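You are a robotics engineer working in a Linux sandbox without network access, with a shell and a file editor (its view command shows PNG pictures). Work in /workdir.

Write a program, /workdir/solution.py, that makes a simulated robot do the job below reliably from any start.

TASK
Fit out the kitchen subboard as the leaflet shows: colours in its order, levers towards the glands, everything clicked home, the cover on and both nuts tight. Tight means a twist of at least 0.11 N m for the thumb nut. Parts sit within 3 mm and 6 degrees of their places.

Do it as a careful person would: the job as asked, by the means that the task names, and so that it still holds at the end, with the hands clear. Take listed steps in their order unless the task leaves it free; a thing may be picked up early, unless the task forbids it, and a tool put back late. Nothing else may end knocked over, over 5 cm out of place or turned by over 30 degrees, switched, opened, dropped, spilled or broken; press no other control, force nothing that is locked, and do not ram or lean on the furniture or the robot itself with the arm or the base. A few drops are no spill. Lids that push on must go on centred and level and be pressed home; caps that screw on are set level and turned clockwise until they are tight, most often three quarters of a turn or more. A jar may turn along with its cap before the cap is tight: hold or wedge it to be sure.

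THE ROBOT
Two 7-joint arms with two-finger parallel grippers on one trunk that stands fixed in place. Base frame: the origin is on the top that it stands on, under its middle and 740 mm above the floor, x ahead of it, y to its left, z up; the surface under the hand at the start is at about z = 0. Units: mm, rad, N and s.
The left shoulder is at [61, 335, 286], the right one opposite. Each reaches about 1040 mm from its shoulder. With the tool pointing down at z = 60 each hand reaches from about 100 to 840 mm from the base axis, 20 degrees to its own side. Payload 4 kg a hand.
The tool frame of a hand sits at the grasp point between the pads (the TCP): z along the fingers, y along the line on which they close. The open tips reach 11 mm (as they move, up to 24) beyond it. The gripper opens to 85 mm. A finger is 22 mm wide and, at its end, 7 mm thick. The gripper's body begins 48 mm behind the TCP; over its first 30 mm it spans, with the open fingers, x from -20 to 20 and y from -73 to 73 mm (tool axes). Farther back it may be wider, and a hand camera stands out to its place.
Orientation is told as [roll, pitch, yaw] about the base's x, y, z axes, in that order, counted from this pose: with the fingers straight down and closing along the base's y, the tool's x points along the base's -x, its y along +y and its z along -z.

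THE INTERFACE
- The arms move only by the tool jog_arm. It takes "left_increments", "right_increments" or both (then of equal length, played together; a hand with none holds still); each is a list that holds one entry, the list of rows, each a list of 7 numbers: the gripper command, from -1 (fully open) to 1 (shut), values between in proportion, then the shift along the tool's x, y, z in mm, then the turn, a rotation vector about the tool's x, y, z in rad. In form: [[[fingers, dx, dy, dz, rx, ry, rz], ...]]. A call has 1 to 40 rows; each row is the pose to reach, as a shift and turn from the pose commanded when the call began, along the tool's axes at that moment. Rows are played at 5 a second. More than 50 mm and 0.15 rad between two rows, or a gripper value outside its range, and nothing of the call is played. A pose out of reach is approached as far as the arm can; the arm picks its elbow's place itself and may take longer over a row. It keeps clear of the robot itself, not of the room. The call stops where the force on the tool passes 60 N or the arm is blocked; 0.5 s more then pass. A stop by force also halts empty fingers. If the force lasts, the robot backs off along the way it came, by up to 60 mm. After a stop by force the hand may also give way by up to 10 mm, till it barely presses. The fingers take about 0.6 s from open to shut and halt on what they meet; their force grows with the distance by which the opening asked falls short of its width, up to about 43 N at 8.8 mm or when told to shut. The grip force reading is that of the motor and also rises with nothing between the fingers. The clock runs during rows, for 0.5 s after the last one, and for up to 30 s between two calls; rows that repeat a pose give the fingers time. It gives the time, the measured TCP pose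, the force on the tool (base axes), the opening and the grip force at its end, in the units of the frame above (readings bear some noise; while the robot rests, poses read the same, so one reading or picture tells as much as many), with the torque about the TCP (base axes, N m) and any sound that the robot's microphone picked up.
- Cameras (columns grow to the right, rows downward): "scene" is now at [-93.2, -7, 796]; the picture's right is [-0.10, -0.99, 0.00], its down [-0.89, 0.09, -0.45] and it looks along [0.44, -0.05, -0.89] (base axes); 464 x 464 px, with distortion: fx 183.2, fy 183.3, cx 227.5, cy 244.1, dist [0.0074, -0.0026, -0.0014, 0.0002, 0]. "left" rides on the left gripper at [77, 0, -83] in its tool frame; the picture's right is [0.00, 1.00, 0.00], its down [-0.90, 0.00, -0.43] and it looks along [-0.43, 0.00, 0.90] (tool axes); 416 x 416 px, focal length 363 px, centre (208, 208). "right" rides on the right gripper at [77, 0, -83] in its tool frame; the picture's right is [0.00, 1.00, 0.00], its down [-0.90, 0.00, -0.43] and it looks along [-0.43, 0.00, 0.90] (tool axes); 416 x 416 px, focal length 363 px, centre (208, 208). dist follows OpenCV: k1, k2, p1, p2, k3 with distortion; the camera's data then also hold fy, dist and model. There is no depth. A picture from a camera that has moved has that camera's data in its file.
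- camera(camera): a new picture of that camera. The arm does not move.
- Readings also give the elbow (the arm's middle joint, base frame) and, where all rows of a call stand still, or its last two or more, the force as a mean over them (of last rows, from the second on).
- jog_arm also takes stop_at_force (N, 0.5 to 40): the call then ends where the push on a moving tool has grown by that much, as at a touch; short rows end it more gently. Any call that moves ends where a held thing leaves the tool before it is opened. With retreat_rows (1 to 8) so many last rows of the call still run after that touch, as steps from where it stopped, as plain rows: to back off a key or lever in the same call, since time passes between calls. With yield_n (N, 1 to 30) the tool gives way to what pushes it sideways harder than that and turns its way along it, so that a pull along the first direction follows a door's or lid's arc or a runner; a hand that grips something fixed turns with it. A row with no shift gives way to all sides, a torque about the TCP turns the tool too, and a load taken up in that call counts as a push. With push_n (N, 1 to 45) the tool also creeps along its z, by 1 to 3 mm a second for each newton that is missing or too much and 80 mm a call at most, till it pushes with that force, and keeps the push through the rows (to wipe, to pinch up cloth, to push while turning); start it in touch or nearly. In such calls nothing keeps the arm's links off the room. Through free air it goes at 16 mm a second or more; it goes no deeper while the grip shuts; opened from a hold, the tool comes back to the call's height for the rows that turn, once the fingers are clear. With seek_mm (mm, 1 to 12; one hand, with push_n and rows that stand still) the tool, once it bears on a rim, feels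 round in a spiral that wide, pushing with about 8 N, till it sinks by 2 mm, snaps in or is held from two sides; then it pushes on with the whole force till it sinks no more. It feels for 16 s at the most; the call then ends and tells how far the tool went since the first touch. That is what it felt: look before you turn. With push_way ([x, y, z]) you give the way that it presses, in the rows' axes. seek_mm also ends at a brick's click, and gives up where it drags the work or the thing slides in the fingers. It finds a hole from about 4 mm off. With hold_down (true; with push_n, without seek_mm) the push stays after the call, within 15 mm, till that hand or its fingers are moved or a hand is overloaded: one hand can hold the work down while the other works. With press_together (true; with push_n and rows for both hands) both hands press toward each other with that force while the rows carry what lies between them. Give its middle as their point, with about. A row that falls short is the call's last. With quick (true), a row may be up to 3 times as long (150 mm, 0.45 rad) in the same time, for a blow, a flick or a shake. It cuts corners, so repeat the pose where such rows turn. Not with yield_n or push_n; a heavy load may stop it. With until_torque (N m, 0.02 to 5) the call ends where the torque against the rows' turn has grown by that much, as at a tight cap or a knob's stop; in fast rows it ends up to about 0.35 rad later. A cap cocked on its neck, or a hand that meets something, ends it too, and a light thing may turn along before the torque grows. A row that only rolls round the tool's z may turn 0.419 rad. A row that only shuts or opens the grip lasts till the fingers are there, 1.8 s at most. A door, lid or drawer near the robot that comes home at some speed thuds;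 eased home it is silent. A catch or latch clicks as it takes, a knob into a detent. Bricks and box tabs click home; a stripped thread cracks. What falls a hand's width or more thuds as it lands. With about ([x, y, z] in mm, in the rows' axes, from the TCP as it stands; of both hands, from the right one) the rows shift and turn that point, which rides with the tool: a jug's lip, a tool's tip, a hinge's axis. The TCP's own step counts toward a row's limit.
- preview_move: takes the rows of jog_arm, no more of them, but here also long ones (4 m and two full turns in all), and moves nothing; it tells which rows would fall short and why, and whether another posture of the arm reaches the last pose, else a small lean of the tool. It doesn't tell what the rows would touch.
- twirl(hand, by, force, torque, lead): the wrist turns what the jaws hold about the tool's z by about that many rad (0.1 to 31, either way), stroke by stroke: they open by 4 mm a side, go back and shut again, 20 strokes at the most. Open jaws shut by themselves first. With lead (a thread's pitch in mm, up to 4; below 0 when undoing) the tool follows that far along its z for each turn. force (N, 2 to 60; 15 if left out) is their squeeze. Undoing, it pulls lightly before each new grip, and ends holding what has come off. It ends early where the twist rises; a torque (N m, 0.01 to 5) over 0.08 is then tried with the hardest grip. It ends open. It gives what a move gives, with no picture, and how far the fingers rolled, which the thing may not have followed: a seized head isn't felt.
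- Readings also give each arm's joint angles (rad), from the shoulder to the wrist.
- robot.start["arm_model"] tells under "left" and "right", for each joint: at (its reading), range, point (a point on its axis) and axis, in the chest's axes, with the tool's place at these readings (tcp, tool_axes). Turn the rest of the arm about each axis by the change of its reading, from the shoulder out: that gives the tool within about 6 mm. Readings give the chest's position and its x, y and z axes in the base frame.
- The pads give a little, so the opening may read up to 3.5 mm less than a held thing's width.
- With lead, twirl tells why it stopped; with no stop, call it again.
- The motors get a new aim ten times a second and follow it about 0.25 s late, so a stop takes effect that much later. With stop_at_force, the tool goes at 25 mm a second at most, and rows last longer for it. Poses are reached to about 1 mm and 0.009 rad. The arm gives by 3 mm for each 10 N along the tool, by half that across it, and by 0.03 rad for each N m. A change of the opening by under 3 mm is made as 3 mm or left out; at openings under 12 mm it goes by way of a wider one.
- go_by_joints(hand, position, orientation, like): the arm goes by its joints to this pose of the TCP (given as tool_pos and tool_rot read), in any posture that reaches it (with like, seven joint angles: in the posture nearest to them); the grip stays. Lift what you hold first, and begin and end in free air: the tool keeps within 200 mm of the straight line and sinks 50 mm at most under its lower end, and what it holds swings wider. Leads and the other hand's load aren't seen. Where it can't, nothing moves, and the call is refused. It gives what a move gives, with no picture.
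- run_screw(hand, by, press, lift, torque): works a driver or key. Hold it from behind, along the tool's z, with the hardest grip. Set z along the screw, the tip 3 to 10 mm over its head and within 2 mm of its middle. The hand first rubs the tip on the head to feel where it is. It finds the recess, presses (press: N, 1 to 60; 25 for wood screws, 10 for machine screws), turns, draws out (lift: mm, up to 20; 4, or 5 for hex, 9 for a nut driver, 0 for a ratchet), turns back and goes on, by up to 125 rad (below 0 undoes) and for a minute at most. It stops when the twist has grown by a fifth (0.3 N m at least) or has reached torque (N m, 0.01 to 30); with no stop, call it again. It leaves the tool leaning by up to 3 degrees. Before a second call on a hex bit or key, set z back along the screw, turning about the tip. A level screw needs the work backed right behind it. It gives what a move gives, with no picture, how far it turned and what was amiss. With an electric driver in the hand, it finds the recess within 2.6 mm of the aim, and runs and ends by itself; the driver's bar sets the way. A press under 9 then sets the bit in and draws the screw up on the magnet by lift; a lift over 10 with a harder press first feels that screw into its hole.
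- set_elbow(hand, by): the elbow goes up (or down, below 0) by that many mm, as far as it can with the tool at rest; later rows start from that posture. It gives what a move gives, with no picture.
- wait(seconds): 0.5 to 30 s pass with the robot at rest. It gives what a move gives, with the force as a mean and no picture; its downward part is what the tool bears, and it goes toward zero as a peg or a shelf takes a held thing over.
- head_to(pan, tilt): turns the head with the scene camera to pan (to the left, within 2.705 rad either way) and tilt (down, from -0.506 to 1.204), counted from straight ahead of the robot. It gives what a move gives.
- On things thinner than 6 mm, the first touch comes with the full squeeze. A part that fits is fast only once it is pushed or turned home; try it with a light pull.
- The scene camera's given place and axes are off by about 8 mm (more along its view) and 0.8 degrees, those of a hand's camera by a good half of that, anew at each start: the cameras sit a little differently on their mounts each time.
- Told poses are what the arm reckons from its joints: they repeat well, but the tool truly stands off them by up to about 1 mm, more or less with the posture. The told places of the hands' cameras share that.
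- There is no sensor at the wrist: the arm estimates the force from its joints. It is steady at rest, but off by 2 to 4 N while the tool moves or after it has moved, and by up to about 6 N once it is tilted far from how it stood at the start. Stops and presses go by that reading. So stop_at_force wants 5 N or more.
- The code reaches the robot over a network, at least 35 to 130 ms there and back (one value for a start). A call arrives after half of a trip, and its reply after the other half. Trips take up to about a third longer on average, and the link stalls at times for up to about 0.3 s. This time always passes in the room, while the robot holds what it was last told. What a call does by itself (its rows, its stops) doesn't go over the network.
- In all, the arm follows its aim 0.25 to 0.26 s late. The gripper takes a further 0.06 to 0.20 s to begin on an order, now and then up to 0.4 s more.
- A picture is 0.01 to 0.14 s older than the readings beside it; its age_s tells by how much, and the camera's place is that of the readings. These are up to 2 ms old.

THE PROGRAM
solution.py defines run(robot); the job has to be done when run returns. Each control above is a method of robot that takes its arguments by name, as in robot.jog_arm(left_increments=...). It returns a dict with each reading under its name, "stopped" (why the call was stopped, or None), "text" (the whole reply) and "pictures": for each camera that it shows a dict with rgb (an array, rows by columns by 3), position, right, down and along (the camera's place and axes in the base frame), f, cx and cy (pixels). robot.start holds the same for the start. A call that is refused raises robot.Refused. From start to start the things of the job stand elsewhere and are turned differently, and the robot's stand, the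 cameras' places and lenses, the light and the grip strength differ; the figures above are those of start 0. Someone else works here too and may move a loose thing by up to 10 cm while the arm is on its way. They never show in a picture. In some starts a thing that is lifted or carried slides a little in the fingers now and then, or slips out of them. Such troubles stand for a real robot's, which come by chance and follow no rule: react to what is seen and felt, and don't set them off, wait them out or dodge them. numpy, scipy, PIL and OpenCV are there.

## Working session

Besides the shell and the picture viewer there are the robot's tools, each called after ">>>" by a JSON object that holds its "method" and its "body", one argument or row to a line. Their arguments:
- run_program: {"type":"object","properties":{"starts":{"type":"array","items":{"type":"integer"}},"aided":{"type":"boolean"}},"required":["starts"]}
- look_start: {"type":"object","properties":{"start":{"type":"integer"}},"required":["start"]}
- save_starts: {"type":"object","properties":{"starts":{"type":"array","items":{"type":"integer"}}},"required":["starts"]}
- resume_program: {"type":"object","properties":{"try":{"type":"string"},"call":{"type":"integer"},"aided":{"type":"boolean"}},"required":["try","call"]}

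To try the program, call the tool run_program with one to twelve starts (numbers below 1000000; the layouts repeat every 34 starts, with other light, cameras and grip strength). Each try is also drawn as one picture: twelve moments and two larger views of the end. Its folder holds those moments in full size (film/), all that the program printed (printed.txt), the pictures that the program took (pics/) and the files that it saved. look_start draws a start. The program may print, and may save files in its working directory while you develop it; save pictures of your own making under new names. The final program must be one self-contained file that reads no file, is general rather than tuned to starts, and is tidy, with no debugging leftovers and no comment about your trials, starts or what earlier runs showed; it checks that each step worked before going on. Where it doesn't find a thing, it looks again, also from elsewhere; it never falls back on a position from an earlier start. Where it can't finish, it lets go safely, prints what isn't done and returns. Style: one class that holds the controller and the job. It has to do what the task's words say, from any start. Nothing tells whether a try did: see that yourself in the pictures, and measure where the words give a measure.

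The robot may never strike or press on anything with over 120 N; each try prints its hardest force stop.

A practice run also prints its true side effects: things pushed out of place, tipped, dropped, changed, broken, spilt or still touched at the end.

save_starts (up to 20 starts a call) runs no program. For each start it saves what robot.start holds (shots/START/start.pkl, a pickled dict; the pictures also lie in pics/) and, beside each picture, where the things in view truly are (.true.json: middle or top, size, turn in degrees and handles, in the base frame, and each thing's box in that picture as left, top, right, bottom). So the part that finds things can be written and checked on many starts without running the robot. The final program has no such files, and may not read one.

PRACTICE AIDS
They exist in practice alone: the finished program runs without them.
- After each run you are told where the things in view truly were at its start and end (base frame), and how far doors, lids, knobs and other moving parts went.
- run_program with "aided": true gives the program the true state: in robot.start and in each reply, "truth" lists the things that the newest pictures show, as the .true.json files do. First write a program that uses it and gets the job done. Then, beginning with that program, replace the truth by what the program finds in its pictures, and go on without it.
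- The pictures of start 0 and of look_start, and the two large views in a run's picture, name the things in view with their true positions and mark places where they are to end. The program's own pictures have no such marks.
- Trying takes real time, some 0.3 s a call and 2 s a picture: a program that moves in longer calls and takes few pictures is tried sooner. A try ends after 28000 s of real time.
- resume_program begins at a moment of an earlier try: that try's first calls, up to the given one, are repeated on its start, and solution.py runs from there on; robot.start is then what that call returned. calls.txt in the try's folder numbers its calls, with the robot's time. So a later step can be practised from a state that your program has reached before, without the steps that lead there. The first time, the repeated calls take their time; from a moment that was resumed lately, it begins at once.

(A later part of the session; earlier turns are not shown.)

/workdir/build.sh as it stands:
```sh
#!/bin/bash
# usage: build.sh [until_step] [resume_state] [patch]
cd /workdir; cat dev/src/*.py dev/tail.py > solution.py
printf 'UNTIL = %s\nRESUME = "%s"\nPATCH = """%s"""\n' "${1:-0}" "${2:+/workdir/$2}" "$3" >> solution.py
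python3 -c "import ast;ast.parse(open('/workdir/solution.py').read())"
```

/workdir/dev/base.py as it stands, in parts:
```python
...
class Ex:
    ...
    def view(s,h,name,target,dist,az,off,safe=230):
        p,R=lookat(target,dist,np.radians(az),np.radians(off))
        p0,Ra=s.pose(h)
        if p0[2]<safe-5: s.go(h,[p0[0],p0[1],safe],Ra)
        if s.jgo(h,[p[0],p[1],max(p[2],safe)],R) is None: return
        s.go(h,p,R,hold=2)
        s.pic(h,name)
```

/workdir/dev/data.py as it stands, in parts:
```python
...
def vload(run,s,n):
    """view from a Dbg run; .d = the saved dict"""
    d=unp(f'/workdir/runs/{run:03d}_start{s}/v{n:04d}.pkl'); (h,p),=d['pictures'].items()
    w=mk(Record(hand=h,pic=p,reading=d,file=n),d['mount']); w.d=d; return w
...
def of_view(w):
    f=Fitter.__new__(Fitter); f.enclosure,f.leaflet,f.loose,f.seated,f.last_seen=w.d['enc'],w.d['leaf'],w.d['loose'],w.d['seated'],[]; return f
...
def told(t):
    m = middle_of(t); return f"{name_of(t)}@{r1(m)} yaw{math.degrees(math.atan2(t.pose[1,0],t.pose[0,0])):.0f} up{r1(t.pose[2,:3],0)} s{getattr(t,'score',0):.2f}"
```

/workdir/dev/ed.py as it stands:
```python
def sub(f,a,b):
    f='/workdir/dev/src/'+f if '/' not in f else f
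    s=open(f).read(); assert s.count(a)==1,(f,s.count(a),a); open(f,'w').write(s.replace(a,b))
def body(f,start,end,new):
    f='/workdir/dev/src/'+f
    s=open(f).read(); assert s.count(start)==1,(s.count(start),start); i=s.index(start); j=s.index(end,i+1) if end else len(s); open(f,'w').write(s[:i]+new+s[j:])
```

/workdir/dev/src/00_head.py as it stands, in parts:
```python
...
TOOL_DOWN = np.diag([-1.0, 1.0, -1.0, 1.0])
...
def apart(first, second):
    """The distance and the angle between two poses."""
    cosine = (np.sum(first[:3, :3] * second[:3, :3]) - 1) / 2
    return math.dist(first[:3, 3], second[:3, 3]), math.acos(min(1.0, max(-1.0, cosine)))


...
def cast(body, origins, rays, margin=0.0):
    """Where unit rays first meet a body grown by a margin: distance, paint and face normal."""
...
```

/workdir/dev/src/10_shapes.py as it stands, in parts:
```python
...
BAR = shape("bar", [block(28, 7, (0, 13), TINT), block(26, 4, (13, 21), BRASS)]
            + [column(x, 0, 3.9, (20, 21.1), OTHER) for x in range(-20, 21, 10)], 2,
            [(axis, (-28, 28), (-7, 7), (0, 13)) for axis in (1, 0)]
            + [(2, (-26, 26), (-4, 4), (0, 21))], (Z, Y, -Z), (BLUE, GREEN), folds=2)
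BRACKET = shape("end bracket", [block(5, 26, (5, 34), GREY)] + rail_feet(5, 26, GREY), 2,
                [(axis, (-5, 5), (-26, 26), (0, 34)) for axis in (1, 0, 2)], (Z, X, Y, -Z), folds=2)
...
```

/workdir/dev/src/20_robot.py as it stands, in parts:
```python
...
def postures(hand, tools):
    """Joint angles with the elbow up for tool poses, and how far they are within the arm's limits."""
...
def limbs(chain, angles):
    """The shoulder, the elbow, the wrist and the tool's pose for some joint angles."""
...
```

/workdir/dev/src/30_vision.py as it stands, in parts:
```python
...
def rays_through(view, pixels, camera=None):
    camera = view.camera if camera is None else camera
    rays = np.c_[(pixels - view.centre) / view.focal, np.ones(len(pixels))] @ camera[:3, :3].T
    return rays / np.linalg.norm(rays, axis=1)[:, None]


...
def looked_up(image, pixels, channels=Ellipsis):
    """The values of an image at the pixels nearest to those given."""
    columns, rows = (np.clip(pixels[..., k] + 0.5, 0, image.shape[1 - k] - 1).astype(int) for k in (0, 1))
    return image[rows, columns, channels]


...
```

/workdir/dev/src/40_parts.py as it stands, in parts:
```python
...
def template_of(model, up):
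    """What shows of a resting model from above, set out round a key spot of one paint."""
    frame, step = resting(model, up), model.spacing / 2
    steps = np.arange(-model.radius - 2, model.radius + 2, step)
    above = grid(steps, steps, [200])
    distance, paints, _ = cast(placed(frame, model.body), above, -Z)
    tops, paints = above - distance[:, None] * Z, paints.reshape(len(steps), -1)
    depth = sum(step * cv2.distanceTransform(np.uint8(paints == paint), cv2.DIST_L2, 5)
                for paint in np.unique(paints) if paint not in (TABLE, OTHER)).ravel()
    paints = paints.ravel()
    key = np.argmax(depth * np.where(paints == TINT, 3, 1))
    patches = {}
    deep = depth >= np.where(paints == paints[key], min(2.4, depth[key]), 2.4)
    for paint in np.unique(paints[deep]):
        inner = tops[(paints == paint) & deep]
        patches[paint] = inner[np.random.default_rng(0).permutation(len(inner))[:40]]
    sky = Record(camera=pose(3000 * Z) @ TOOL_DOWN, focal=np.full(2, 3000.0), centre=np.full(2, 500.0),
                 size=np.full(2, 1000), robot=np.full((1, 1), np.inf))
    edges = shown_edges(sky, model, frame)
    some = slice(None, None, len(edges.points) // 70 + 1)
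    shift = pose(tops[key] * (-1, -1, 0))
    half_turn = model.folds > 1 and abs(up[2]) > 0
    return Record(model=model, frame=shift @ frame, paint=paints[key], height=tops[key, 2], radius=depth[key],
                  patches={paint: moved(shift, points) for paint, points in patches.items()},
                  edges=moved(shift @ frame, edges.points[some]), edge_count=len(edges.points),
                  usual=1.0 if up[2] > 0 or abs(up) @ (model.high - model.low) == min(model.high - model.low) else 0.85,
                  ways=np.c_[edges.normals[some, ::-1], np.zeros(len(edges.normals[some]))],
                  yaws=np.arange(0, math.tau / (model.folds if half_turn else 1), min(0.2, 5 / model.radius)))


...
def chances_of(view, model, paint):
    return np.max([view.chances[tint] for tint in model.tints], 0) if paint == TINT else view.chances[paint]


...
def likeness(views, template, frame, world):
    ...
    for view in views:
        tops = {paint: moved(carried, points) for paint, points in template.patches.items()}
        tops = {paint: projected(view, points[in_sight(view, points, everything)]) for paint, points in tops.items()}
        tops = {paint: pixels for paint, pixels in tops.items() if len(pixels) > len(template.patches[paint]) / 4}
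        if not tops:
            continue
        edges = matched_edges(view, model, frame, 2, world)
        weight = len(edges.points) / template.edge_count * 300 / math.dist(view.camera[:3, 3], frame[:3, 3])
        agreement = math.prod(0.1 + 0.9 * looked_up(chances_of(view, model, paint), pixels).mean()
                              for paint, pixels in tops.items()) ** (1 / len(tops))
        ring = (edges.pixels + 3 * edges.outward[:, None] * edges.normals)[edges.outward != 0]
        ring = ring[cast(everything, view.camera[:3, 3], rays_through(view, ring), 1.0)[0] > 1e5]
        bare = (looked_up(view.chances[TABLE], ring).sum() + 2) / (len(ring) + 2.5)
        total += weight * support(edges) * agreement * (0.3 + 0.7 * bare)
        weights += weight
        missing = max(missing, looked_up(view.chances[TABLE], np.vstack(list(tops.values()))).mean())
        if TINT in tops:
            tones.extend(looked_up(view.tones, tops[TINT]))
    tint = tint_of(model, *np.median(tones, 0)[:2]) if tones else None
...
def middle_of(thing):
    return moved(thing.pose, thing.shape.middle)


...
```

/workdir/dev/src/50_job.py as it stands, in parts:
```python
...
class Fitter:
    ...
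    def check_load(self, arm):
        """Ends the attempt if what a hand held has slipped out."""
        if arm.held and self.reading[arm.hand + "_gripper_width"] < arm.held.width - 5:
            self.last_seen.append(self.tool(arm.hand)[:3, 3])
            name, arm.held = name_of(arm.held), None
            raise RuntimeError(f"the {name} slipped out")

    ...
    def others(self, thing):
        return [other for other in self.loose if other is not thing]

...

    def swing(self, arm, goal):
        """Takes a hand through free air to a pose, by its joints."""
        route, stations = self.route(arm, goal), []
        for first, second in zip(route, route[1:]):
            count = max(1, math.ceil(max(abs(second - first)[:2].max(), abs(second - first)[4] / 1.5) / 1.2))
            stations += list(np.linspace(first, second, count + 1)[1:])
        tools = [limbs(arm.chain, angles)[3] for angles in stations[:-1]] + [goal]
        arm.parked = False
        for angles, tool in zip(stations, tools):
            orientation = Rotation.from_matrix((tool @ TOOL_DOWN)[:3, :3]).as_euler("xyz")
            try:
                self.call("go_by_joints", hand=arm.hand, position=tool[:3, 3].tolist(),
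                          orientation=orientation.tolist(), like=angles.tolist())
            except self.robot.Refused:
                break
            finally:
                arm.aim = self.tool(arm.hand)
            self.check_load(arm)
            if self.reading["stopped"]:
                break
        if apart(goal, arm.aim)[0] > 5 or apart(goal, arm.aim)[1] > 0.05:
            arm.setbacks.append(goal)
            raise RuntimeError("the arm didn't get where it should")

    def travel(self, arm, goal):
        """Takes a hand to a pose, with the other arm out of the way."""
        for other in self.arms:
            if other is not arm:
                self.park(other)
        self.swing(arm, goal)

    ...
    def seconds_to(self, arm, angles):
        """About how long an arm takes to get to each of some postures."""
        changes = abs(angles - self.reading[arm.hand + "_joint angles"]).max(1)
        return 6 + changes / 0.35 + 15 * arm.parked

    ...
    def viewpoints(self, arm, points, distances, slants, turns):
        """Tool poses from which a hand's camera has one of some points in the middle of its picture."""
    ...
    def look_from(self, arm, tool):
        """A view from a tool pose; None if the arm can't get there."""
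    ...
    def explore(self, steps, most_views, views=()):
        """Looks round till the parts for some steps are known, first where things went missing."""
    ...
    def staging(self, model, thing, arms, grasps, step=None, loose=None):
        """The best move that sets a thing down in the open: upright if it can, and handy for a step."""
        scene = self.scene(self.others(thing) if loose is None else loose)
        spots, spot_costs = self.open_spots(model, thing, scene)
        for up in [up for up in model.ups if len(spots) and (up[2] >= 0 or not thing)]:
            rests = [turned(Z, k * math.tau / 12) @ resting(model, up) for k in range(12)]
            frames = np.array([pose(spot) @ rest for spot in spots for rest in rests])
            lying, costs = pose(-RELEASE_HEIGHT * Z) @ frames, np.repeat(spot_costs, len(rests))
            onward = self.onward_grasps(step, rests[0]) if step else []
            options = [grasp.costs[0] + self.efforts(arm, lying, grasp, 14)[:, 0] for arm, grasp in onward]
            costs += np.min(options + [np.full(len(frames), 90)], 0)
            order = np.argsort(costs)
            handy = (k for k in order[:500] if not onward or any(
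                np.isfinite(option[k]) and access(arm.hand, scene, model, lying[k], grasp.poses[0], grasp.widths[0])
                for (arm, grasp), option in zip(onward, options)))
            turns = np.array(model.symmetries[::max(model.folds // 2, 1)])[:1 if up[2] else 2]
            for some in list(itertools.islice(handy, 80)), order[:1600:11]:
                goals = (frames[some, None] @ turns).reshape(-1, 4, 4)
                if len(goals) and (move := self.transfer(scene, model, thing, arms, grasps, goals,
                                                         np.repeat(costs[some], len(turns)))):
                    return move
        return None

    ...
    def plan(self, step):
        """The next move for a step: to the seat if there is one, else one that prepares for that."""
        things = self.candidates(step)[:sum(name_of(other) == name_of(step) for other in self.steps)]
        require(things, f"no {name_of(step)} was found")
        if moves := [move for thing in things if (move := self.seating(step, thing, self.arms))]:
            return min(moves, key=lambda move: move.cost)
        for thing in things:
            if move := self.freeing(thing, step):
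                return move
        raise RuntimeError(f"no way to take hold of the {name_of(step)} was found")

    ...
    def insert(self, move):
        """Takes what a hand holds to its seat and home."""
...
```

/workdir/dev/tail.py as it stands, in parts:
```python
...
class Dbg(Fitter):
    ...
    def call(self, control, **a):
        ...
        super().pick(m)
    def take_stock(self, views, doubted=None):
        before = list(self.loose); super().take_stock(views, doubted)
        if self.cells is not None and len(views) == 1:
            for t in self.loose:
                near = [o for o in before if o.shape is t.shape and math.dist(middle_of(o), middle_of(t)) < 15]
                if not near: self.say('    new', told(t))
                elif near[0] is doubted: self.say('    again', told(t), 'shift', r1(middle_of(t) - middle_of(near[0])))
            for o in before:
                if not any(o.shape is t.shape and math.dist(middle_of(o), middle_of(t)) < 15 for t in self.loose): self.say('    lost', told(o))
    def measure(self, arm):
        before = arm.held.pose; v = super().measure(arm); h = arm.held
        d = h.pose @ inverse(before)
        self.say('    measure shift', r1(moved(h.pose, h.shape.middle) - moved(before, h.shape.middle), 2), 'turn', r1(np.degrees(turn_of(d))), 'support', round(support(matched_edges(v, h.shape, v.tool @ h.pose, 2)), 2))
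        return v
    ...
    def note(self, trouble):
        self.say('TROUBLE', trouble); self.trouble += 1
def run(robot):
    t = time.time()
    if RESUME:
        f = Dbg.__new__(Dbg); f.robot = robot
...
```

View /tmp/a.png

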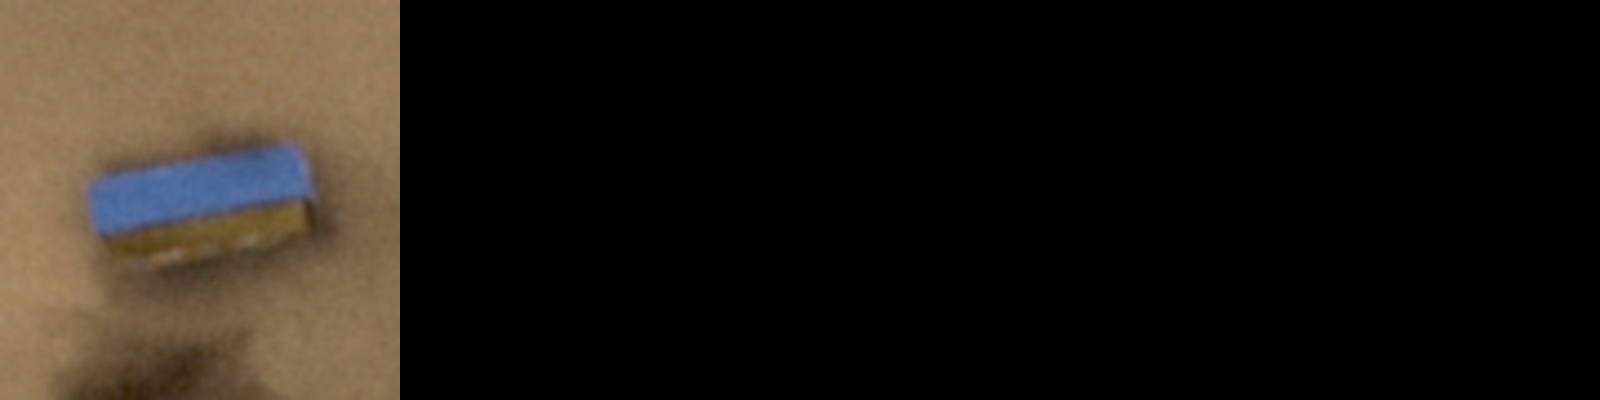

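```bash
cd /workdir/dev; python3 - <<'E'
from ed import *
sub('40_parts.py','''    half_turn = model.folds > 1 and abs(up[2]) > 0
''','''    half_turn = model.folds > 1 and abs(up[2]) > 0
    sides = model.high - model.low
    usual = up[2] > 0 or up[2] == 0 and abs(up) @ sides == min(sides)
''')
sub('40_parts.py','''usual=1.0 if up[2] > 0 or abs(up) @ (model.high - model.low) == min(model.high - model.low) else 0.85,''','usual=1.0 if usual else 0.8,')
sub('40_parts.py','''        agreement = math.prod(0.1 + 0.9 * looked_up(chances_of(view, model, paint), pixels).mean()
                              for paint, pixels in tops.items()) ** (1 / len(tops))
''','''        agreement = 1.0
        for paint, pixels in tops.items():
            anyway = cast(world, view.camera[:3, 3], rays_through(view, pixels))[1] == paint
            chances = looked_up(chances_of(view, model, paint), pixels) * np.where(anyway, 0.4, 1)
            agreement *= (0.1 + 0.9 * chances.mean()) ** (1 / len(tops))
''')
body('50_job.py','    def swing(','    def travel(','''    def reach(self, arm, angles, tool=None, splits=3):
        """Moves an arm to some joint angles; in halves if the robot won't go there in one sweep."""
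        tool = limbs(arm.chain, angles)[3] if tool is None else tool
        orientation = Rotation.from_matrix((tool @ TOOL_DOWN)[:3, :3]).as_euler("xyz")
        try:
            self.call("go_by_joints", hand=arm.hand, position=tool[:3, 3].tolist(),
                      orientation=orientation.tolist(), like=angles.tolist())
        except self.robot.Refused:
            half_way = (angles + self.reading[arm.hand + "_joint angles"]) / 2
            return splits and self.reach(arm, half_way, None, splits - 1) and self.reach(arm, angles, tool, splits - 1)
        arm.aim, arm.parked = self.tool(arm.hand), False
        self.check_load(arm)
        distance, angle = apart(tool, arm.aim)
        return distance < 5 and angle < 0.05

    def swing(self, arm, goal):
        """Takes a hand through free air to a pose, by its joints."""
        route, stations = self.route(arm, goal), []
        for first, second in zip(route, route[1:]):
            count = max(1, math.ceil(max(abs(second - first)[:2].max(), abs(second - first)[4] / 1.5) / 1.2))
            stations += list(np.linspace(first, second, count + 1)[1:])
        if not (all(self.reach(arm, angles) for angles in stations[:-1]) and self.reach(arm, stations[-1], goal)):
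            arm.setbacks.append(goal)
            raise RuntimeError("the arm didn't get where it should")

''')
sub('50_job.py','''    def measure(self, arm):''','''    def inspect(self, thing):
        """Looks at a thing from close by, and from two sides, to be sure what it is and how it lies."""
        middle, views = middle_of(thing), []
        world = self.body(self.others(thing))
        choices = [(arm, tool) for arm in self.arms
                   for tool in self.viewpoints(arm, [middle], (220, 290, 380), (-0.2, 0.1, 0.3, 0.5, 0.7), 10)]
        cameras = np.array([tool @ arm.mount for arm, tool in choices]).reshape(-1, 4, 4)
        ranges, rays = np.linalg.norm(cameras[:, :3, 3] - middle, axis=1), cameras[:, :3, 2]
        costs = np.array([self.seconds_to(arm, postures(arm.hand, tool[None])[0])[0] for arm, tool in choices])
        costs += ranges / 8 + 60 * rays[:, 2] + 200 * (cast(world, cameras[:, :3, 3], rays, 6)[0] < ranges - 20)
        for _ in choices[:2]:
            best = costs.argmin()
            costs += 50 * np.exp(-(np.linalg.norm(rays - rays[best], axis=1) / 0.35) ** 2)
            if view := self.look_from(*choices[best]):
                views.append(view)
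                self.take_stock(views, thing)

    def measure(self, arm):''')
sub('50_job.py','''        raise RuntimeError(f"no way to take hold of''','''        self.inspect(things[0])
        raise RuntimeError(f"no way to take hold of''')
sub('50_job.py','''for up in [up for up in model.ups if len(spots) and (up[2] >= 0 or not thing)]:''','''for up in model.ups if len(spots) else ():''')
sub('/workdir/dev/tail.py','''self.trouble += 1
''','''self.trouble += 1
        self.here = getattr(self, 'here', []) + [len(self.steps)]
        if self.here.count(len(self.steps)) > 3: raise KeyboardInterrupt
''')
sub('/workdir/dev/tail.py','''    def take_stock(''','''    def explore(self, steps, most, views=()):
        super().explore(steps, most if views else min(most, 8), views)
    def take_stock(''')
E
cat > /tmp/t2.py <<'E'
import sys; sys.path.insert(0,'/workdir/dev')
from data import *
for s,n in ((4,46),(2,84)):
    w=vload(14,s,n); f=of_view(w); f.take_stock([w]); print([told(t) for t in f.loose if t.shape in (BAR,BRACKET)])
E
python3 /tmp/t2.py; cd ..; ./build.sh 7
```

```text
['end bracket@[96.7, 17.4, 5.0] yaw-29 up[1.0, 0.0, 0.0] s0.56', 'blue bar@[236.4, 412.0, 7.0] yaw-20 up[-0.0, 1.0, -0.0] s0.38']
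['green bar@[481.1, 238.5, 7.0] yaw89 up[0.0, 1.0, 0.0] s0.51', 'blue bar@[466.8, -40.4, 10.9] yaw90 up[-0.0, 0.0, 1.0] s0.73', 'end bracket@[466.4, 79.4, 5.0] yaw96 up[1.0, -0.0, 0.0] s0.49']
```

>>> {"method": "run_program", "body": {
  "starts": [0,1,2,3,4,5]
}}

```text
start 0: the program ran to its end; ended at 408 s after 141 calls; force stops 0; side effects: none; picture: runs/015_start0/film.png
truly, at the start (base frame, mm): cable gland middle [147.0, -184.0, 10.0], turned -92.0 degrees; board cover middle [398.0, -449.0, 23.0], turned 4.0 degrees; red main switch middle [375.0, 322.0, 38.0], turned -90.0 degrees; black safety module middle [243.0, 367.0, 18.0], turned 101.0 degrees; green breaker middle [347.0, 216.0, 38.0], turned -102.0 degrees; green breaker middle [163.0, 143.0, 38.0], turned -78.0 degrees; blue breaker middle [396.0, 87.0, 38.0], turned -99.0 degrees; blue breaker middle [178.0, 263.0, 38.0], turned -108.0 degrees; blue breaker middle [406.0, 136.0, 38.0], turned -80.0 degrees; orange breaker middle [139.0, -32.0, 38.0], turned -89.0 degrees; yellow breaker middle [275.0, 164.0, 38.0], turned -93.0 degrees; yellow breaker middle [156.0, 84.0, 38.0], turned -102.0 degrees; end bracket middle [629.0, 242.0, 5.0], turned 102.0 degrees; blue neutral bar middle [444.0, 383.0, 7.0], turned -169.0 degrees; green earth bar middle [523.0, 241.0, 7.0], turned 37.0 degrees; thumb nut middle [60.0, -101.0, 8.0], turned 38.0 degrees
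truly, at the end (base frame, mm): cable gland middle [201.0, -216.0, 10.0], turned 137.0 degrees; cable gland middle [147.0, -184.0, 10.0], turned -92.0 degrees; board cover middle [398.0, -449.0, 23.0], turned 4.0 degrees; red main switch middle [375.0, 322.0, 38.0], turned -90.0 degrees; black safety module middle [243.0, 367.0, 18.0], turned 101.0 degrees; green breaker middle [347.0, 216.0, 38.0], turned -102.0 degrees; green breaker middle [163.0, 143.0, 38.0], turned -78.0 degrees; blue breaker middle [396.0, 87.0, 38.0], turned -99.0 degrees; blue breaker middle [178.0, 263.0, 38.0], turned -108.0 degrees; blue breaker middle [406.0, 136.0, 38.0], turned -80.0 degrees; orange breaker middle [139.0, -32.0, 38.0], turned -89.0 degrees; yellow breaker middle [275.0, 164.0, 38.0], turned -93.0 degrees; yellow breaker middle [156.0, 84.0, 38.0], turned -102.0 degrees; end bracket middle [629.0, 242.0, 5.0], turned 102.0 degrees; blue neutral bar middle [436.0, 192.0, 11.0], turned -19.0 degrees; green earth bar middle [523.0, 241.0, 7.0], turned 37.0 degrees
left 20 troubles 4 calls 141 pictures 49 real 470 cpu 120

start 1: the program ran to its end; ended at 938 s after 333 calls; force stops 0; side effects: none; picture: runs/015_start1/film.png
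truly, at the start (base frame, mm): cable gland middle [183.0, 2.0, 10.0], turned 79.0 degrees; cable gland middle [210.0, 104.0, 10.0], turned 125.0 degrees; cable gland middle [152.0, -188.0, 10.0], turned 50.0 degrees; cable gland middle [116.0, 93.0, 10.0], turned 38.0 degrees; board cover middle [291.0, -455.0, 23.0], turned -24.0 degrees; red main switch middle [616.0, 257.0, 18.0], turned 165.0 degrees; black safety module middle [368.0, 384.0, 18.0], turned 132.0 degrees; green breaker middle [341.0, 210.0, 38.0], turned -90.0 degrees; green breaker middle [230.0, 162.0, 38.0], turned -90.0 degrees; blue breaker middle [424.0, 121.0, 38.0], turned -94.0 degrees; blue breaker middle [127.0, 195.0, 38.0], turned -89.0 degrees; blue breaker middle [461.0, 171.0, 38.0], turned -82.0 degrees; orange breaker middle [299.0, 113.0, 38.0], turned -99.0 degrees; yellow breaker middle [231.0, 260.0, 38.0], turned -106.0 degrees; yellow breaker middle [239.0, 201.0, 38.0], turned -83.0 degrees; end bracket middle [30.0, 141.0, 5.0], turned 123.0 degrees
truly, at the end (base frame, mm): cable gland middle [238.0, -78.0, 20.0], turned 90.0 degrees; cable gland middle [239.0, -121.0, 20.0], turned 90.0 degrees; cable gland middle [273.0, -147.0, 10.0], turned -85.0 degrees; cable gland middle [239.0, -36.0, 20.0], turned 90.0 degrees; board cover middle [291.0, -455.0, 23.0], turned -24.0 degrees; red main switch middle [616.0, 257.0, 18.0], turned 165.0 degrees; black safety module middle [368.0, 384.0, 18.0], turned 132.0 degrees; green breaker middle [341.0, 210.0, 38.0], turned -90.0 degrees; green breaker middle [230.0, 162.0, 38.0], turned -90.0 degrees; blue breaker middle [424.0, 121.0, 38.0], turned -94.0 degrees; blue breaker middle [127.0, 195.0, 38.0], turned -89.0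 degrees; blue breaker middle [461.0, 171.0, 38.0], turned -82.0 degrees; orange breaker middle [299.0, 113.0, 38.0], turned -99.0 degrees; yellow breaker middle [231.0, 260.0, 38.0], turned -106.0 degrees; yellow breaker middle [239.0, 201.0, 38.0], turned -83.0 degrees; end bracket middle [30.0, 141.0, 5.0], turned 123.0 degrees
left 15 troubles 7 calls 332 pictures 84 real 947 cpu 191

start 2: the program ran to its end; ended at 279 s after 97 calls; force stops 0; side effects: none; picture: runs/015_start2/film.png
truly, at the start (base frame, mm): cable gland middle [432.0, -222.0, 10.0], turned -38.0 degrees; cable gland middle [181.0, -232.0, 10.0], turned 150.0 degrees; cable gland middle [237.0, -320.0, 10.0], turned -134.0 degrees; cable gland middle [403.0, -368.0, 10.0], turned 18.0 degrees; board cover middle [238.0, -529.0, 23.0], turned -162.0 degrees; red main switch middle [187.0, 353.0, 18.0], turned -26.0 degrees; black safety module middle [82.0, 131.0, 18.0], turned 52.0 degrees; green breaker middle [348.0, 219.0, 38.0], turned -87.0 degrees; green breaker middle [238.0, 143.0, 38.0], turned -79.0 degrees; blue breaker middle [351.0, 115.0, 38.0], turned -90.0 degrees; blue breaker middle [192.0, 251.0, 38.0], turned -98.0 degrees; blue breaker middle [367.0, 171.0, 38.0], turned -100.0 degrees; orange breaker middle [109.0, 6.0, 38.0], turned -68.0 degrees; yellow breaker middle [354.0, 280.0, 38.0], turned -92.0 degrees; yellow breaker middle [222.0, 200.0, 38.0], turned -82.0 degrees; end bracket middle [466.0, 79.0, 5.0], turned -168.0 degrees
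truly, at the end (base frame, mm): cable gland middle [181.0, -232.0, 10.0], turned 150.0 degrees; cable gland middle [237.0, -320.0, 10.0], turned -134.0 degrees; cable gland middle [403.0, -368.0, 10.0], turned 18.0 degrees; board cover middle [238.0, -529.0, 23.0], turned -162.0 degrees; red main switch middle [187.0, 353.0, 18.0], turned -26.0 degrees; black safety module middle [82.0, 131.0, 18.0], turned 52.0 degrees; green breaker middle [348.0, 219.0, 38.0], turned -87.0 degrees; green breaker middle [238.0, 143.0, 38.0], turned -79.0 degrees; blue breaker middle [351.0, 115.0, 38.0], turned -90.0 degrees; blue breaker middle [192.0, 251.0, 38.0], turned -98.0 degrees; blue breaker middle [367.0, 171.0, 38.0], turned -100.0 degrees; orange breaker middle [109.0, 6.0, 38.0], turned -68.0 degrees; yellow breaker middle [354.0, 280.0, 38.0], turned -92.0 degrees; yellow breaker middle [222.0, 200.0, 38.0], turned -82.0 degrees; end bracket middle [466.0, 79.0, 5.0], turned -168.0 degrees; blue neutral bar middle [586.0, 240.0, 11.0], turned 0.0 degrees
left 20 troubles 4 calls 96 pictures 28 real 341 cpu 78

start 3: the program ran to its end; ended at 800 s after 321 calls; force stops 0; side effects: none; picture: runs/015_start3/film.png
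truly, at the start (base frame, mm): cable gland middle [193.0, -70.0, 10.0], turned 58.0 degrees; cable gland middle [377.0, -218.0, 10.0], turned 64.0 degrees; cable gland middle [428.0, 108.0, 10.0], turned -69.0 degrees; cable gland middle [229.0, -244.0, 10.0], turned -7.0 degrees; board cover middle [385.0, -439.0, 23.0], turned 169.0 degrees; red main switch middle [420.0, 493.0, 18.0], turned -126.0 degrees; green breaker middle [344.0, 310.0, 38.0], turned -91.0 degrees; green breaker middle [120.0, 188.0, 38.0], turned -55.0 degrees; blue breaker middle [347.0, 202.0, 38.0], turned -84.0 degrees; blue breaker middle [198.0, 382.0, 38.0], turned -106.0 degrees; blue breaker middle [336.0, 248.0, 38.0], turned -98.0 degrees; orange breaker middle [146.0, 93.0, 38.0], turned -99.0 degrees; yellow breaker middle [370.0, 361.0, 38.0], turned -115.0 degrees; yellow breaker middle [168.0, 284.0, 38.0], turned -77.0 degrees; end bracket middle [559.0, 293.0, 5.0], turned 78.0 degrees; blue neutral bar middle [572.0, 397.0, 7.0], turned -163.0 degrees
truly, at the end (base frame, mm): cable gland middle [239.0, -21.0, 20.0], turned 90.0 degrees; cable gland middle [239.0, 21.0, 20.0], turned -90.0 degrees; cable gland middle [239.0, 63.0, 20.0], turned 90.0 degrees; board cover middle [385.0, -439.0, 23.0], turned 169.0 degrees; red main switch middle [327.0, 90.0, 45.0], turned -90.0 degrees; black safety module middle [327.0, 54.0, 45.0], turned -90.0 degrees; green breaker middle [344.0, 310.0, 38.0], turned -91.0 degrees; green breaker middle [120.0, 188.0, 38.0], turned -55.0 degrees; blue breaker middle [347.0, 202.0, 38.0], turned -84.0 degrees; blue breaker middle [198.0, 382.0, 38.0], turned -106.0 degrees; blue breaker middle [336.0, 248.0, 38.0], turned -98.0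 degrees; orange breaker middle [146.0, 93.0, 38.0], turned -99.0 degrees; yellow breaker middle [168.0, 284.0, 38.0], turned -77.0 degrees; end bracket middle [559.0, 293.0, 5.0], turned 78.0 degrees; blue neutral bar middle [389.0, 42.0, 29.0], turned -90.0 degrees; thumb nut middle [208.0, -176.0, 8.0], turned 74.0 degrees
left 12 troubles 1 calls 321 pictures 60 real 801 cpu 121

start 4: the program ran to its end; ended at 1058 s after 414 calls; force stops 0; side effects: none; picture: runs/015_start4/film.png
truly, at the start (base frame, mm): cable gland middle [393.0, 115.0, 10.0], turned 107.0 degrees; cable gland middle [-21.0, 230.0, 10.0], turned 132.0 degrees; cable gland middle [182.0, -262.0, 10.0], turned 111.0 degrees; board cover middle [284.0, -513.0, 23.0], turned -66.0 degrees; red main switch middle [481.0, 301.0, 18.0], turned 166.0 degrees; black safety module middle [483.0, 436.0, 18.0], turned -146.0 degrees; green breaker middle [364.0, 256.0, 38.0], turned -76.0 degrees; green breaker middle [144.0, 204.0, 38.0], turned -104.0 degrees; blue breaker middle [317.0, 155.0, 38.0], turned -80.0 degrees; blue breaker middle [197.0, 332.0, 38.0], turned -99.0 degrees; blue breaker middle [273.0, 208.0, 38.0], turned -88.0 degrees; orange breaker middle [100.0, 135.0, 38.0], turned -99.0 degrees; yellow breaker middle [312.0, 305.0, 38.0], turned -84.0 degrees; yellow breaker middle [201.0, 253.0, 38.0], turned -98.0 degrees; end bracket middle [96.0, 18.0, 5.0], turned 159.0 degrees; blue neutral bar middle [235.0, 412.0, 7.0], turned -20.0 degrees
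truly, at the end (base frame, mm): cable gland middle [188.0, 14.0, 20.0], turned 90.0 degrees; cable gland middle [188.0, -113.0, 20.0], turned -90.0 degrees; cable gland middle [189.0, -71.0, 20.0], turned 90.0 degrees; cable gland middle [188.0, -28.0, 20.0], turned -90.0 degrees; board cover middle [284.0, -513.0, 23.0], turned -66.0 degrees; red main switch middle [277.0, 40.0, 45.0], turned -90.0 degrees; black safety module middle [277.0, 4.0, 45.0], turned -90.0 degrees; green breaker middle [364.0, 256.0, 38.0], turned -76.0 degrees; green breaker middle [144.0, 204.0, 38.0], turned -104.0 degrees; blue breaker middle [317.0, 155.0, 38.0], turned -80.0 degrees; blue breaker middle [197.0, 332.0, 38.0], turned -99.0 degrees; blue breaker middle [273.0, 208.0, 38.0], turned -88.0 degrees; orange breaker middle [100.0, 135.0, 38.0], turned -99.0 degrees; yellow breaker middle [312.0, 305.0, 38.0], turned -84.0 degrees; yellow breaker middle [201.0, 253.0, 38.0], turned -98.0 degrees; end bracket middle [96.0, 18.0, 5.0], turned 159.0 degrees
left 12 troubles 5 calls 414 pictures 87 real 1024 cpu 165

start 5: the program ran to its end; ended at 712 s after 259 calls; force stops 0; side effects: none; picture: runs/015_start5/film.png
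truly, at the start (base frame, mm): cable gland middle [161.0, -44.0, 10.0], turned -76.0 degrees; cable gland middle [228.0, -384.0, 10.0], turned -131.0 degrees; cable gland middle [106.0, -62.0, 10.0], turned -93.0 degrees; cable gland middle [491.0, -266.0, 10.0], turned 143.0 degrees; board cover middle [449.0, -522.0, 23.0], turned 109.0 degrees; red main switch middle [542.0, 407.0, 18.0], turned -112.0 degrees; black safety module middle [81.0, 219.0, 18.0], turned 169.0 degrees; green breaker middle [360.0, 210.0, 38.0], turned -85.0 degrees; green breaker middle [130.0, 126.0, 38.0], turned -90.0 degrees; blue breaker middle [359.0, 93.0, 38.0], turned -94.0 degrees; blue breaker middle [252.0, 279.0, 38.0], turned -126.0 degrees; blue breaker middle [322.0, 149.0, 38.0], turned -71.0 degrees; orange breaker middle [255.0, 82.0, 38.0], turned -94.0 degrees; yellow breaker middle [356.0, 295.0, 38.0], turned -74.0 degrees; yellow breaker middle [194.0, 180.0, 38.0], turned -78.0 degrees; end bracket middle [570.0, 272.0, 5.0], turned -156.0 degrees
truly, at the end (base frame, mm): cable gland middle [239.0, -37.0, 20.0], turned -90.0 degrees; cable gland middle [238.0, -121.0, 20.0], turned -90.0 degrees; cable gland middle [239.0, -79.0, 20.0], turned -90.0 degrees; cable gland middle [491.0, -266.0, 10.0], turned 143.0 degrees; board cover middle [449.0, -522.0, 23.0], turned 109.0 degrees; red main switch middle [542.0, 407.0, 18.0], turned -112.0 degrees; black safety module middle [81.0, 219.0, 18.0], turned 169.0 degrees; green breaker middle [360.0, 210.0, 38.0], turned -85.0 degrees; green breaker middle [130.0, 126.0, 38.0], turned -90.0 degrees; blue breaker middle [359.0, 93.0, 38.0], turned -94.0 degrees; blue breaker middle [252.0, 279.0, 38.0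], turned -126.0 degrees; blue breaker middle [322.0, 149.0, 38.0], turned -71.0 degrees; orange breaker middle [587.0, -320.0, 38.0], turned -30.0 degrees; yellow breaker middle [356.0, 295.0, 38.0], turned -74.0 degrees; yellow breaker middle [194.0, 180.0, 38.0], turned -78.0 degrees; end bracket middle [570.0, 272.0, 5.0], turned -156.0 degrees
left 15 troubles 7 calls 259 pictures 51 real 727 cpu 138
```

```bash
cd /workdir; cat > dev/sum.sh <<'E'
#!/bin/bash
# sum.sh run [starts]
r=$(printf %03d $1); shift
for d in $(if [ $# -gt 0 ]; then for s in "$@"; do echo /workdir/runs/${r}_start$s; done; else ls -d /workdir/runs/${r}_start*; fi); do echo "== $d" | sed 's/.*runs.//'
awk '/^ATTEMPT/{c=$3; st=$5} /^ PICK/{p=$0} /^TROUBLE/{sub(/ PICK /,"",p); gsub(/\.0/,"",p); print c, "s" st, substr($0,9), "|", substr(p,1,120); p=""} /^Traceback/{t=1} t{print} /REFUSED/{print c, $0} /^SURVEY/{ if ($0 !~ /missing \[\]/ || $4>30) print }' $d/log.txt; done
E
cat > dev/at.sh <<'E'
#!/bin/bash
# at.sh run start call [n attempts]
awk -v c=$3 -v n=${4:-1} '/^ATTEMPT/{ if (on) k++; if ($3==c && !on) {on=1}; if (on && k>=n) exit } on' /workdir/runs/$(printf %03d $1)_start$2/log.txt | sed -e 's/\.0\b//g' -e "s/{'stop_at_force': \([0-9]*\)}/saf\1/" -e "s/ {'dq': [0-9.]*}//" -e 's/stopped=stopped in row.*/STOP/' -e 's/, /,/g' -e 's/-0\([],]\)/0\1/g' -e 's/  */ /g' | cut -c1-${W:-150}
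E
chmod +x dev/*.sh; dev/sum.sh 15
```

```text
015_start0
76 s0 the fingers missed the blue bar | left blue bar@[466.4, 279.7, 10.2] yaw-30 up[0, 0, 1] s10 w14 tilt 0>0 cost 11 open 30 SEAT
85 s0 the blue bar wasn't where it had been | left blue bar@[466.5, 279.7, 10.2] yaw-30 up[-0, -0, 1] s0.66 w14 tilt 3>3 cost 14 open 30 SEAT
88 s0 no blue bar was found | 
122 s0 no blue bar was found | 
015_start1
96    REFUSED go_by_joints it found no way there; nothing moved
169 s4 the gland didn't go in | left gland@[152.5, -189, 10] yaw50 up[0, 0, 1] s0.60 w11 tilt 0>0 cost 7 open 27 SEAT
197 s4 the gland didn't go in | left gland@[587.3, 119.5, 10.1] yaw30 up[0, 0, 1] s10 w11 tilt 3>3 cost 5 open 27 SEAT
223 s4 the gland didn't go in | left gland@[587.3, 119.5, 10.1] yaw-150 up[0, 0, 1] s10 w11 tilt 3>3 cost 5 open 27 SEAT
262 s5 no gland was found | left gland@[210.5, 103.3, 10] yaw125 up[-0, 0, 1] s0.63 w11 tilt 7>7 cost 12 open 27 SEAT
280 s5 no gland was found | 
297 s5 no gland was found | 
316 s5 no gland was found | 
015_start2
44 s0 the fingers missed the blue bar | left blue bar@[413.7, 354.5, 7] yaw-152 up[-0, 1, -0] s0.53 w56 tilt 30>60 cost 64 open 72 to [586, 240, 2]
54 s0 the blue bar wasn't where it had been | left blue bar@[413.2, 354.8, 7] yaw-152 up[0, 1, 0] s0.66 w56 tilt 37>52 cost 79 open 72 to [586, 240, 2]
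57 s0 the blue bar wasn't where it had been | left blue bar@[462.2, 433.4, 10.5] yaw-150 up[-0, 0, -1] s0.43 w14 tilt 3>3 cost 104 open 30 to [467, 0, 23]
73    REFUSED go_by_joints it found no way there; nothing moved
88 s0 the blue bar wasn't where it had been | left blue bar@[586.4, 240.3, 10.7] yaw0 up[0, 0, 1] s10 w14 tilt 0>0 cost 11 open 30 SEAT
015_start3
159 s3 the gland didn't go in | left gland@[375.6, -218.5, 10] yaw64 up[0, -0, 1] s0.64 w11 tilt 3>3 cost 5 open 27 SEAT
015_start4
77 s0 the blue bar wasn't where it had been | right blue bar@[496.4, -470.4, 10.2] yaw180 up[0, 0, 1] s10 w14 tilt 0>0 cost 11 open 30 SEAT
81 s0 no blue bar was found | 
118 s0 no blue bar was found | 
253 s4 the gland didn't go in | left gland@[183.8, -262.3, 10] yaw113 up[-0, 0, 1] s0.51 w11 tilt 0>0 cost 7 open 27 SEAT
299 s5 the gland didn't go in | right gland@[-20.6, 230, 10] yaw131 up[0, -0, 1] s0.52 w11 tilt 8>8 cost 12 open 27 SEAT
015_start5
86 s1 the green bar slipped out | left green bar@[351.2, 407.8, 7] yaw-26 up[0, 1, 0] s0.47 w21 tilt 7>8 cost 47 open 37 to [297, -315, 10]
193 s4 the fingers missed the gland | left gland@[227.2, -384.3, 10] yaw49 up[-0, -0, 1] s0.58 w11 tilt 15>15 cost 10 open 27 SEAT
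201 s4 the gland wasn't where it had been | left gland@[227.6, -383.9, 10] yaw49 up[-0, 0, 1] s0.66 w11 tilt 15>15 cost 14 open 27 SEAT
224 s5 the gland wasn't where it had been | left gland@[488, -263.5, 14] yaw51 up[1, -0, 0] s0.44 w11 tilt 37>52 cost 52 open 22 to [266, -321, 3]
227 s5 the gland wasn't where it had been | right gland@[485.5, -262, 14] yaw-116 up[1, -0, -0] s0.42 w11 tilt 45>45 cost 46 open 27 to [427, 399, 2]
248 s5 the gland wasn't where it had been | right gland@[269.8, 43.9, 10] yaw1 up[0, -0, 1] s0.33 w28 tilt 3>3 cost 41 open 44 to [506, -281, 2]
253 s5 no way to take hold of the gland was found | 
```

```bash
cd /workdir; dev/at.sh 15 3 $(grep "^ATTEMPT" runs/015_start3/log.txt | sed -n 2p | cut -d' ' -f3); dev/at.sh 15 3 159;  dev/at.sh 15 3 $(grep "^ATTEMPT" runs/015_start3/log.txt | tail -2 | head -1 | cut -d' ' -f3)
```

```text
ATTEMPT call 78 step 0 blue bar t230 cpu 78
 PICK left blue bar@[307.2,-220.3,10.5] yaw90 up[0,0,1] s1.00 w14 tilt 0>0 cost 11 open 30 SEAT
 79 t232 l jog 2r [0,0,0] -> [250.6,-220.6,124.9] F [0,-2,-2] w 85.1
 80 t238 l go_ -> [127,-145.3,199.7] F [-1,-1,-1] w 85.1
 81 t241 l go_ -> [307.8,-220,129.3] F [-1,0,-2] w 85.1
 82 picture left
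 again blue bar@[308.4,-220.5,10.5] yaw90 up[0,0,1] s0.72 shift [1.2,-0.2,0]
 83 t244 l jog 2r [0,0,0] -> [307.5,-220,129.6] F [-1,0,-2] w 30.1
 84 t249 l jog 6r [0.3,-0.7,98] saf10 -> [307.9,-220.5,31.5] F [0,-1,0] w 30.1
 85 t250 l jog 2r [0,0,0] -> [307.9,-220.6,31.7] F [0,-1,0] w 14.1
 86 t252 l jog 7r [0.1,-0.2,-104.9] -> [307.5,-220.5,137] F [0,0,-1] w 14.1
 87 t261 l go_ -> [388.5,42.1,136.6] F [-1,-1,-1] w 14.1
 88 picture left
 measure shift [-0.42,-0.08,0.14] turn [0,-0.5,0] support 0.76
 enclosure [-0.84,-0.59,0.04] [-0.01,0,-0.05]
 89 t265 l jog 5r [1,0,80.1] saf10 -> [389.3,42.8,56.1] F [-2,-1,1] w 14.1
 90 picture left
 measure shift [-0.06,0,0.07] turn [0,0,0] support 0.7
 enclosure [-0.64,-0.53,0.02] [0,0,-0.03]
 91 t266 l jog 2r [-0.1,-0.6,-0.5] saf10 -> [388.4,42.3,57.3] F [-1,-1,-1] w 14.1
 92 t267 l jog 2r [0.4,0.3,0.7] saf10 -> [388.4,42.4,55.9] F [-2,-1,0] w 14.1
 93 t268 l jog 2r [0.2,0.3,8.3] saf7 -> [388.6,43.2,51.4] F [0,-1,0] w 14.1 STOP
 over [-0.47,-0.03,1.84] [0.1,-0.1,0]
 94 t273 l jog 21r [0,0,0] {'push_n': 45} -> [388.6,42,45.7] F [-10,6,44] w 14.1 heard=snap
 95 t274 l jog 2r [0.1,0,-15.4] -> [388.6,42,45.7] F [-3,-1,12] w 14.1
 96 t275 l jog 2r [0,0,-4.2] -> [388.6,42,45.8] F [-1,-4,4] w 14.1
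 97 t276 l jog 2r [0,0,0] -> [388.5,43.2,44.5] F [0,-1,2] w 20.8
 98 t278 l jog 6r [-0.3,0.9,-84.4] -> [389.3,41.7,129.8] F [0,-1,-1] w 20.8
ATTEMPT call 159 step 3 gland t420 cpu 88
 PICK left gland@[375.6,-218.5,10] yaw64 up[0,0,1] s0.64 w11 tilt 3>3 cost 5 open 27 SEAT
 160 t424 l jog 2r [0,0,0] -> [238.5,59.9,129.5] F [0,-1,0] w 85.1
 161 t432 l go_ -> [377.2,-215.5,130.2] F [0,1,-1] w 85.1
 162 picture left
 again gland@[376.7,-217.3,10] yaw64 up[0,0,1] s0.72 shift [1.1,1.2,0]
 163 t435 l jog 2r [0,0,0] -> [377.2,-215.4,130.2] F [0,1,-1] w 26.9
 164 t440 l jog 6r [4.4,0.6,98.8] saf10 -> [377.3,-216.4,31.3] F [0,0,1] w 26.9
 165 t441 l jog 2r [0,0,0] -> [377.4,-216.3,31.3] F [0,0,1] w 10.9
 166 t443 l jog 7r [-5.5,-0.2,-104.8] -> [376.4,-215.7,136.2] F [0,-1,-1] w 10.9
 167 t451 l go_ -> [237.9,19.8,136.3] F [1,-2,-1] w 10.9
 168 picture left
 measure shift [-7.07,0,8.06] turn [0,-9.2,0] support 0.71
 enclosure [-0.14,-0.32,0.01] [0,0,-0.06]
 169 t455 l jog 6r [5.8,-0.3,63.2] saf10 -> [238.9,17.3,72.5] F [0,-1,0] w 10.9
 170 picture left
 measure shift [2.05,-0.01,-2.05] turn [0,7.5,0] support 0.66
 enclosure [-0.17,-0.2,-0.01] [0,0,-0.07]
 171 t456 l jog 2r [1.5,0.5,2.6] saf10 -> [237.9,15.6,70.5] F [0,-1,0] w 10.9
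 172 t457 l jog 2r [0.1,-0.5,0.4] saf10 -> [239.7,15.6,70.3] F [1,-2,0] w 10.9
 173 t458 l jog 2r [0.1,1.3,0.2] saf10 -> [236.9,15.4,69.7] F [0,-1,0] w 10.9
 174 t459 l jog 2r [-0.1,-1.5,-0.4] saf10 -> [239.3,15,70.8] F [0,-1,-1] w 10.9
 175 t460 l jog 2r [0.4,0.3,25.2] saf7 -> [239.1,15.2,61.6] F [0,0,2] w 10.9 STOP
 over [0.07,0.74,14.56] [0.1,0.4,0.1]
 176 t471 l jog 11r [0,0,0] {'push_n': 20,'seek_mm': 3} -> [242.6,11.6,61.8] F [0,0,1] w 10.9 STOP
 clock: 470.9 | left_tool_pos: [242.6,11.6,61.8] | left_tool_rot: [0.003,-0.024,1.577] | left_wrist_force: [-0.4,-0.3,1.2] | left_mean force: [-1.42,0
 over [3.81,4.02,14.74] [-0.2,0.1,0.4]
TROUBLE the gland didn't go in
 177 t473 l jog 7r [-5.6,4.2,-80.3] -> [238.7,15.7,142.5] F [1,-1,-1] w 10.9
 178 t480 l go_ -> [381.3,-220.3,141.7] F [0,-1,1] w 10.9
 179 picture left
 measure shift [-0.08,-0.01,-0.09] turn [0,0,0] support 0.65
 180 t485 l jog 7r [1.8,0.1,96.6] saf10 -> [382.4,-220.1,45.5] F [0,-1,1] w 10.9
 181 t486 l jog 2r [0.5,0,12.1] saf7 -> [381.6,-220.1,33.1] F [0,-1,0] w 10.9
 over [-0.04,-0.12,-6.01] [0,0,0]
 182 t488 l jog 2r [0,0,0] -> [381.6,-220.1,33.1] F [0,-1,0] w 26.9
 183 t489 l jog 6r [-1.1,-0.1,-96.9] -> [380.3,-220.2,130.4] F [0,-1,-2] w 26.9
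ATTEMPT call 294 step 7 black module t744 cpu 120
 PICK left black module@[172.7,500.7,17.7] yaw-58 up[1,0,0] s0.56 w45 tilt 60>30 cost 55 open 61 SEAT
 295 t745 l jog 2r [0,0,0] -> [36.6,613.5,340.2] F [1,0,0] w 85.1
 296 t748 r go_ -> [498,-279.6,216] F [1,0,1] w 43.2
 297 t751 r go_ -> [323.3,-583.9,288.3] F [2,-1,2] w 43.2
 298 t754 r go_ -> [36.2,-614.1,339.3] F [1,-2,0] w 43.2
 299 t757 l go_ -> [173.5,566.1,226.6] F [0,-1,0] w 85.1
 300 t759 l go_ -> [240.3,478.9,150.3] F [0,-1,2] w 85.1
 301 picture left
 again black module@[173.9,501.2,17.7] yaw96 up[1,0,0] s0.62 shift [1.2,0.5,-0.1]
 302 t760 l jog 2r [0,0,0] -> [240.2,479,150.2] F [0,-1,2] w 61.1
 303 t766 l jog 7r [69.9,-0.4,84.5] saf10 -> [203.7,491.3,47.1] F [0,-1,0] w 61.1
 304 t768 l jog 2r [0,0,0] -> [204,491.3,47.1] F [0,-1,0] w 44.8
 305 t770 l jog 7r [-91.2,-0.1,-52.6] -> [204.4,491.2,153.2] F [-1,-1,-2] w 44.8
 306 t772 l go_ -> [382.5,255.6,214.3] F [-1,-2,-1] w 44.8
 307 t775 l go_ -> [271.5,-44.9,379.6] F [0,-1,-3] w 44.8
 308 t780 l go_ -> [327.3,21,175.3] F [1,-2,-1] w 44.8
 309 picture left
 measure shift [-1.32,-0.04,0.76] turn [0,-1.2,0.1] support 0.6
 enclosure [-0.64,-0.05,0.02] [0,0,-0.01]
 310 t785 l jog 6r [-44.4,-0.2,79.3] saf10 -> [327.2,22,84] F [0,-2,-1] w 44.8
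 311 picture left
 measure shift [-0.18,0.03,0.3] turn [0,0,0] support 0.64
 enclosure [-0.46,-0.21,0.02] [0,0,-0.07]
 312 t786 l jog 2r [2.6,-0.2,0.6] saf10 -> [326.7,24.2,84.9] F [1,-2,0] w 44.8
 313 t787 l jog 2r [0.3,0.3,0.2] saf10 -> [326.7,24.2,84.9] F [1,-2,0] w 44.8
 314 t788 l jog 2r [0.3,0.3,0.2] saf10 -> [327.2,24.3,85.3] F [0,-5,0] w 44.8
 315 t789 l jog 2r [0,-0.2,0.5] saf10 -> [327.1,24.3,85.2] F [0,-5,0] w 44.8
 316 t790 l jog 2r [-4.8,-0.1,8.9] saf7 -> [327.2,24.9,77.8] F [-1,-1,2] w 44.8 STOP
 over [0.41,0.47,0.81] [0.2,-0.3,-0.1]
 317 t795 l jog 21r [0,0,0] {'push_n': 45} -> [327.1,24.1,75.9] F [-5,2,44] w 44.8 heard=snap
 318 t796 l jog 2r [8.1,0.1,-13.1] -> [327,24.6,76.2] F [-1,-3,9] w 44.8
 319 t797 l jog 2r [1.6,0,-2.6] -> [327,24.7,76] F [0,-3,2] w 44.8
 320 t798 l jog 2r [0,0,0] -> [327.1,24.9,75.1] F [1,-2,2] w 52.5
 321 t800 l jog 5r [7.7,0.4,-58.3] -> [327.3,1.6,129.3] F [0,-2,-1] w 52.5
```

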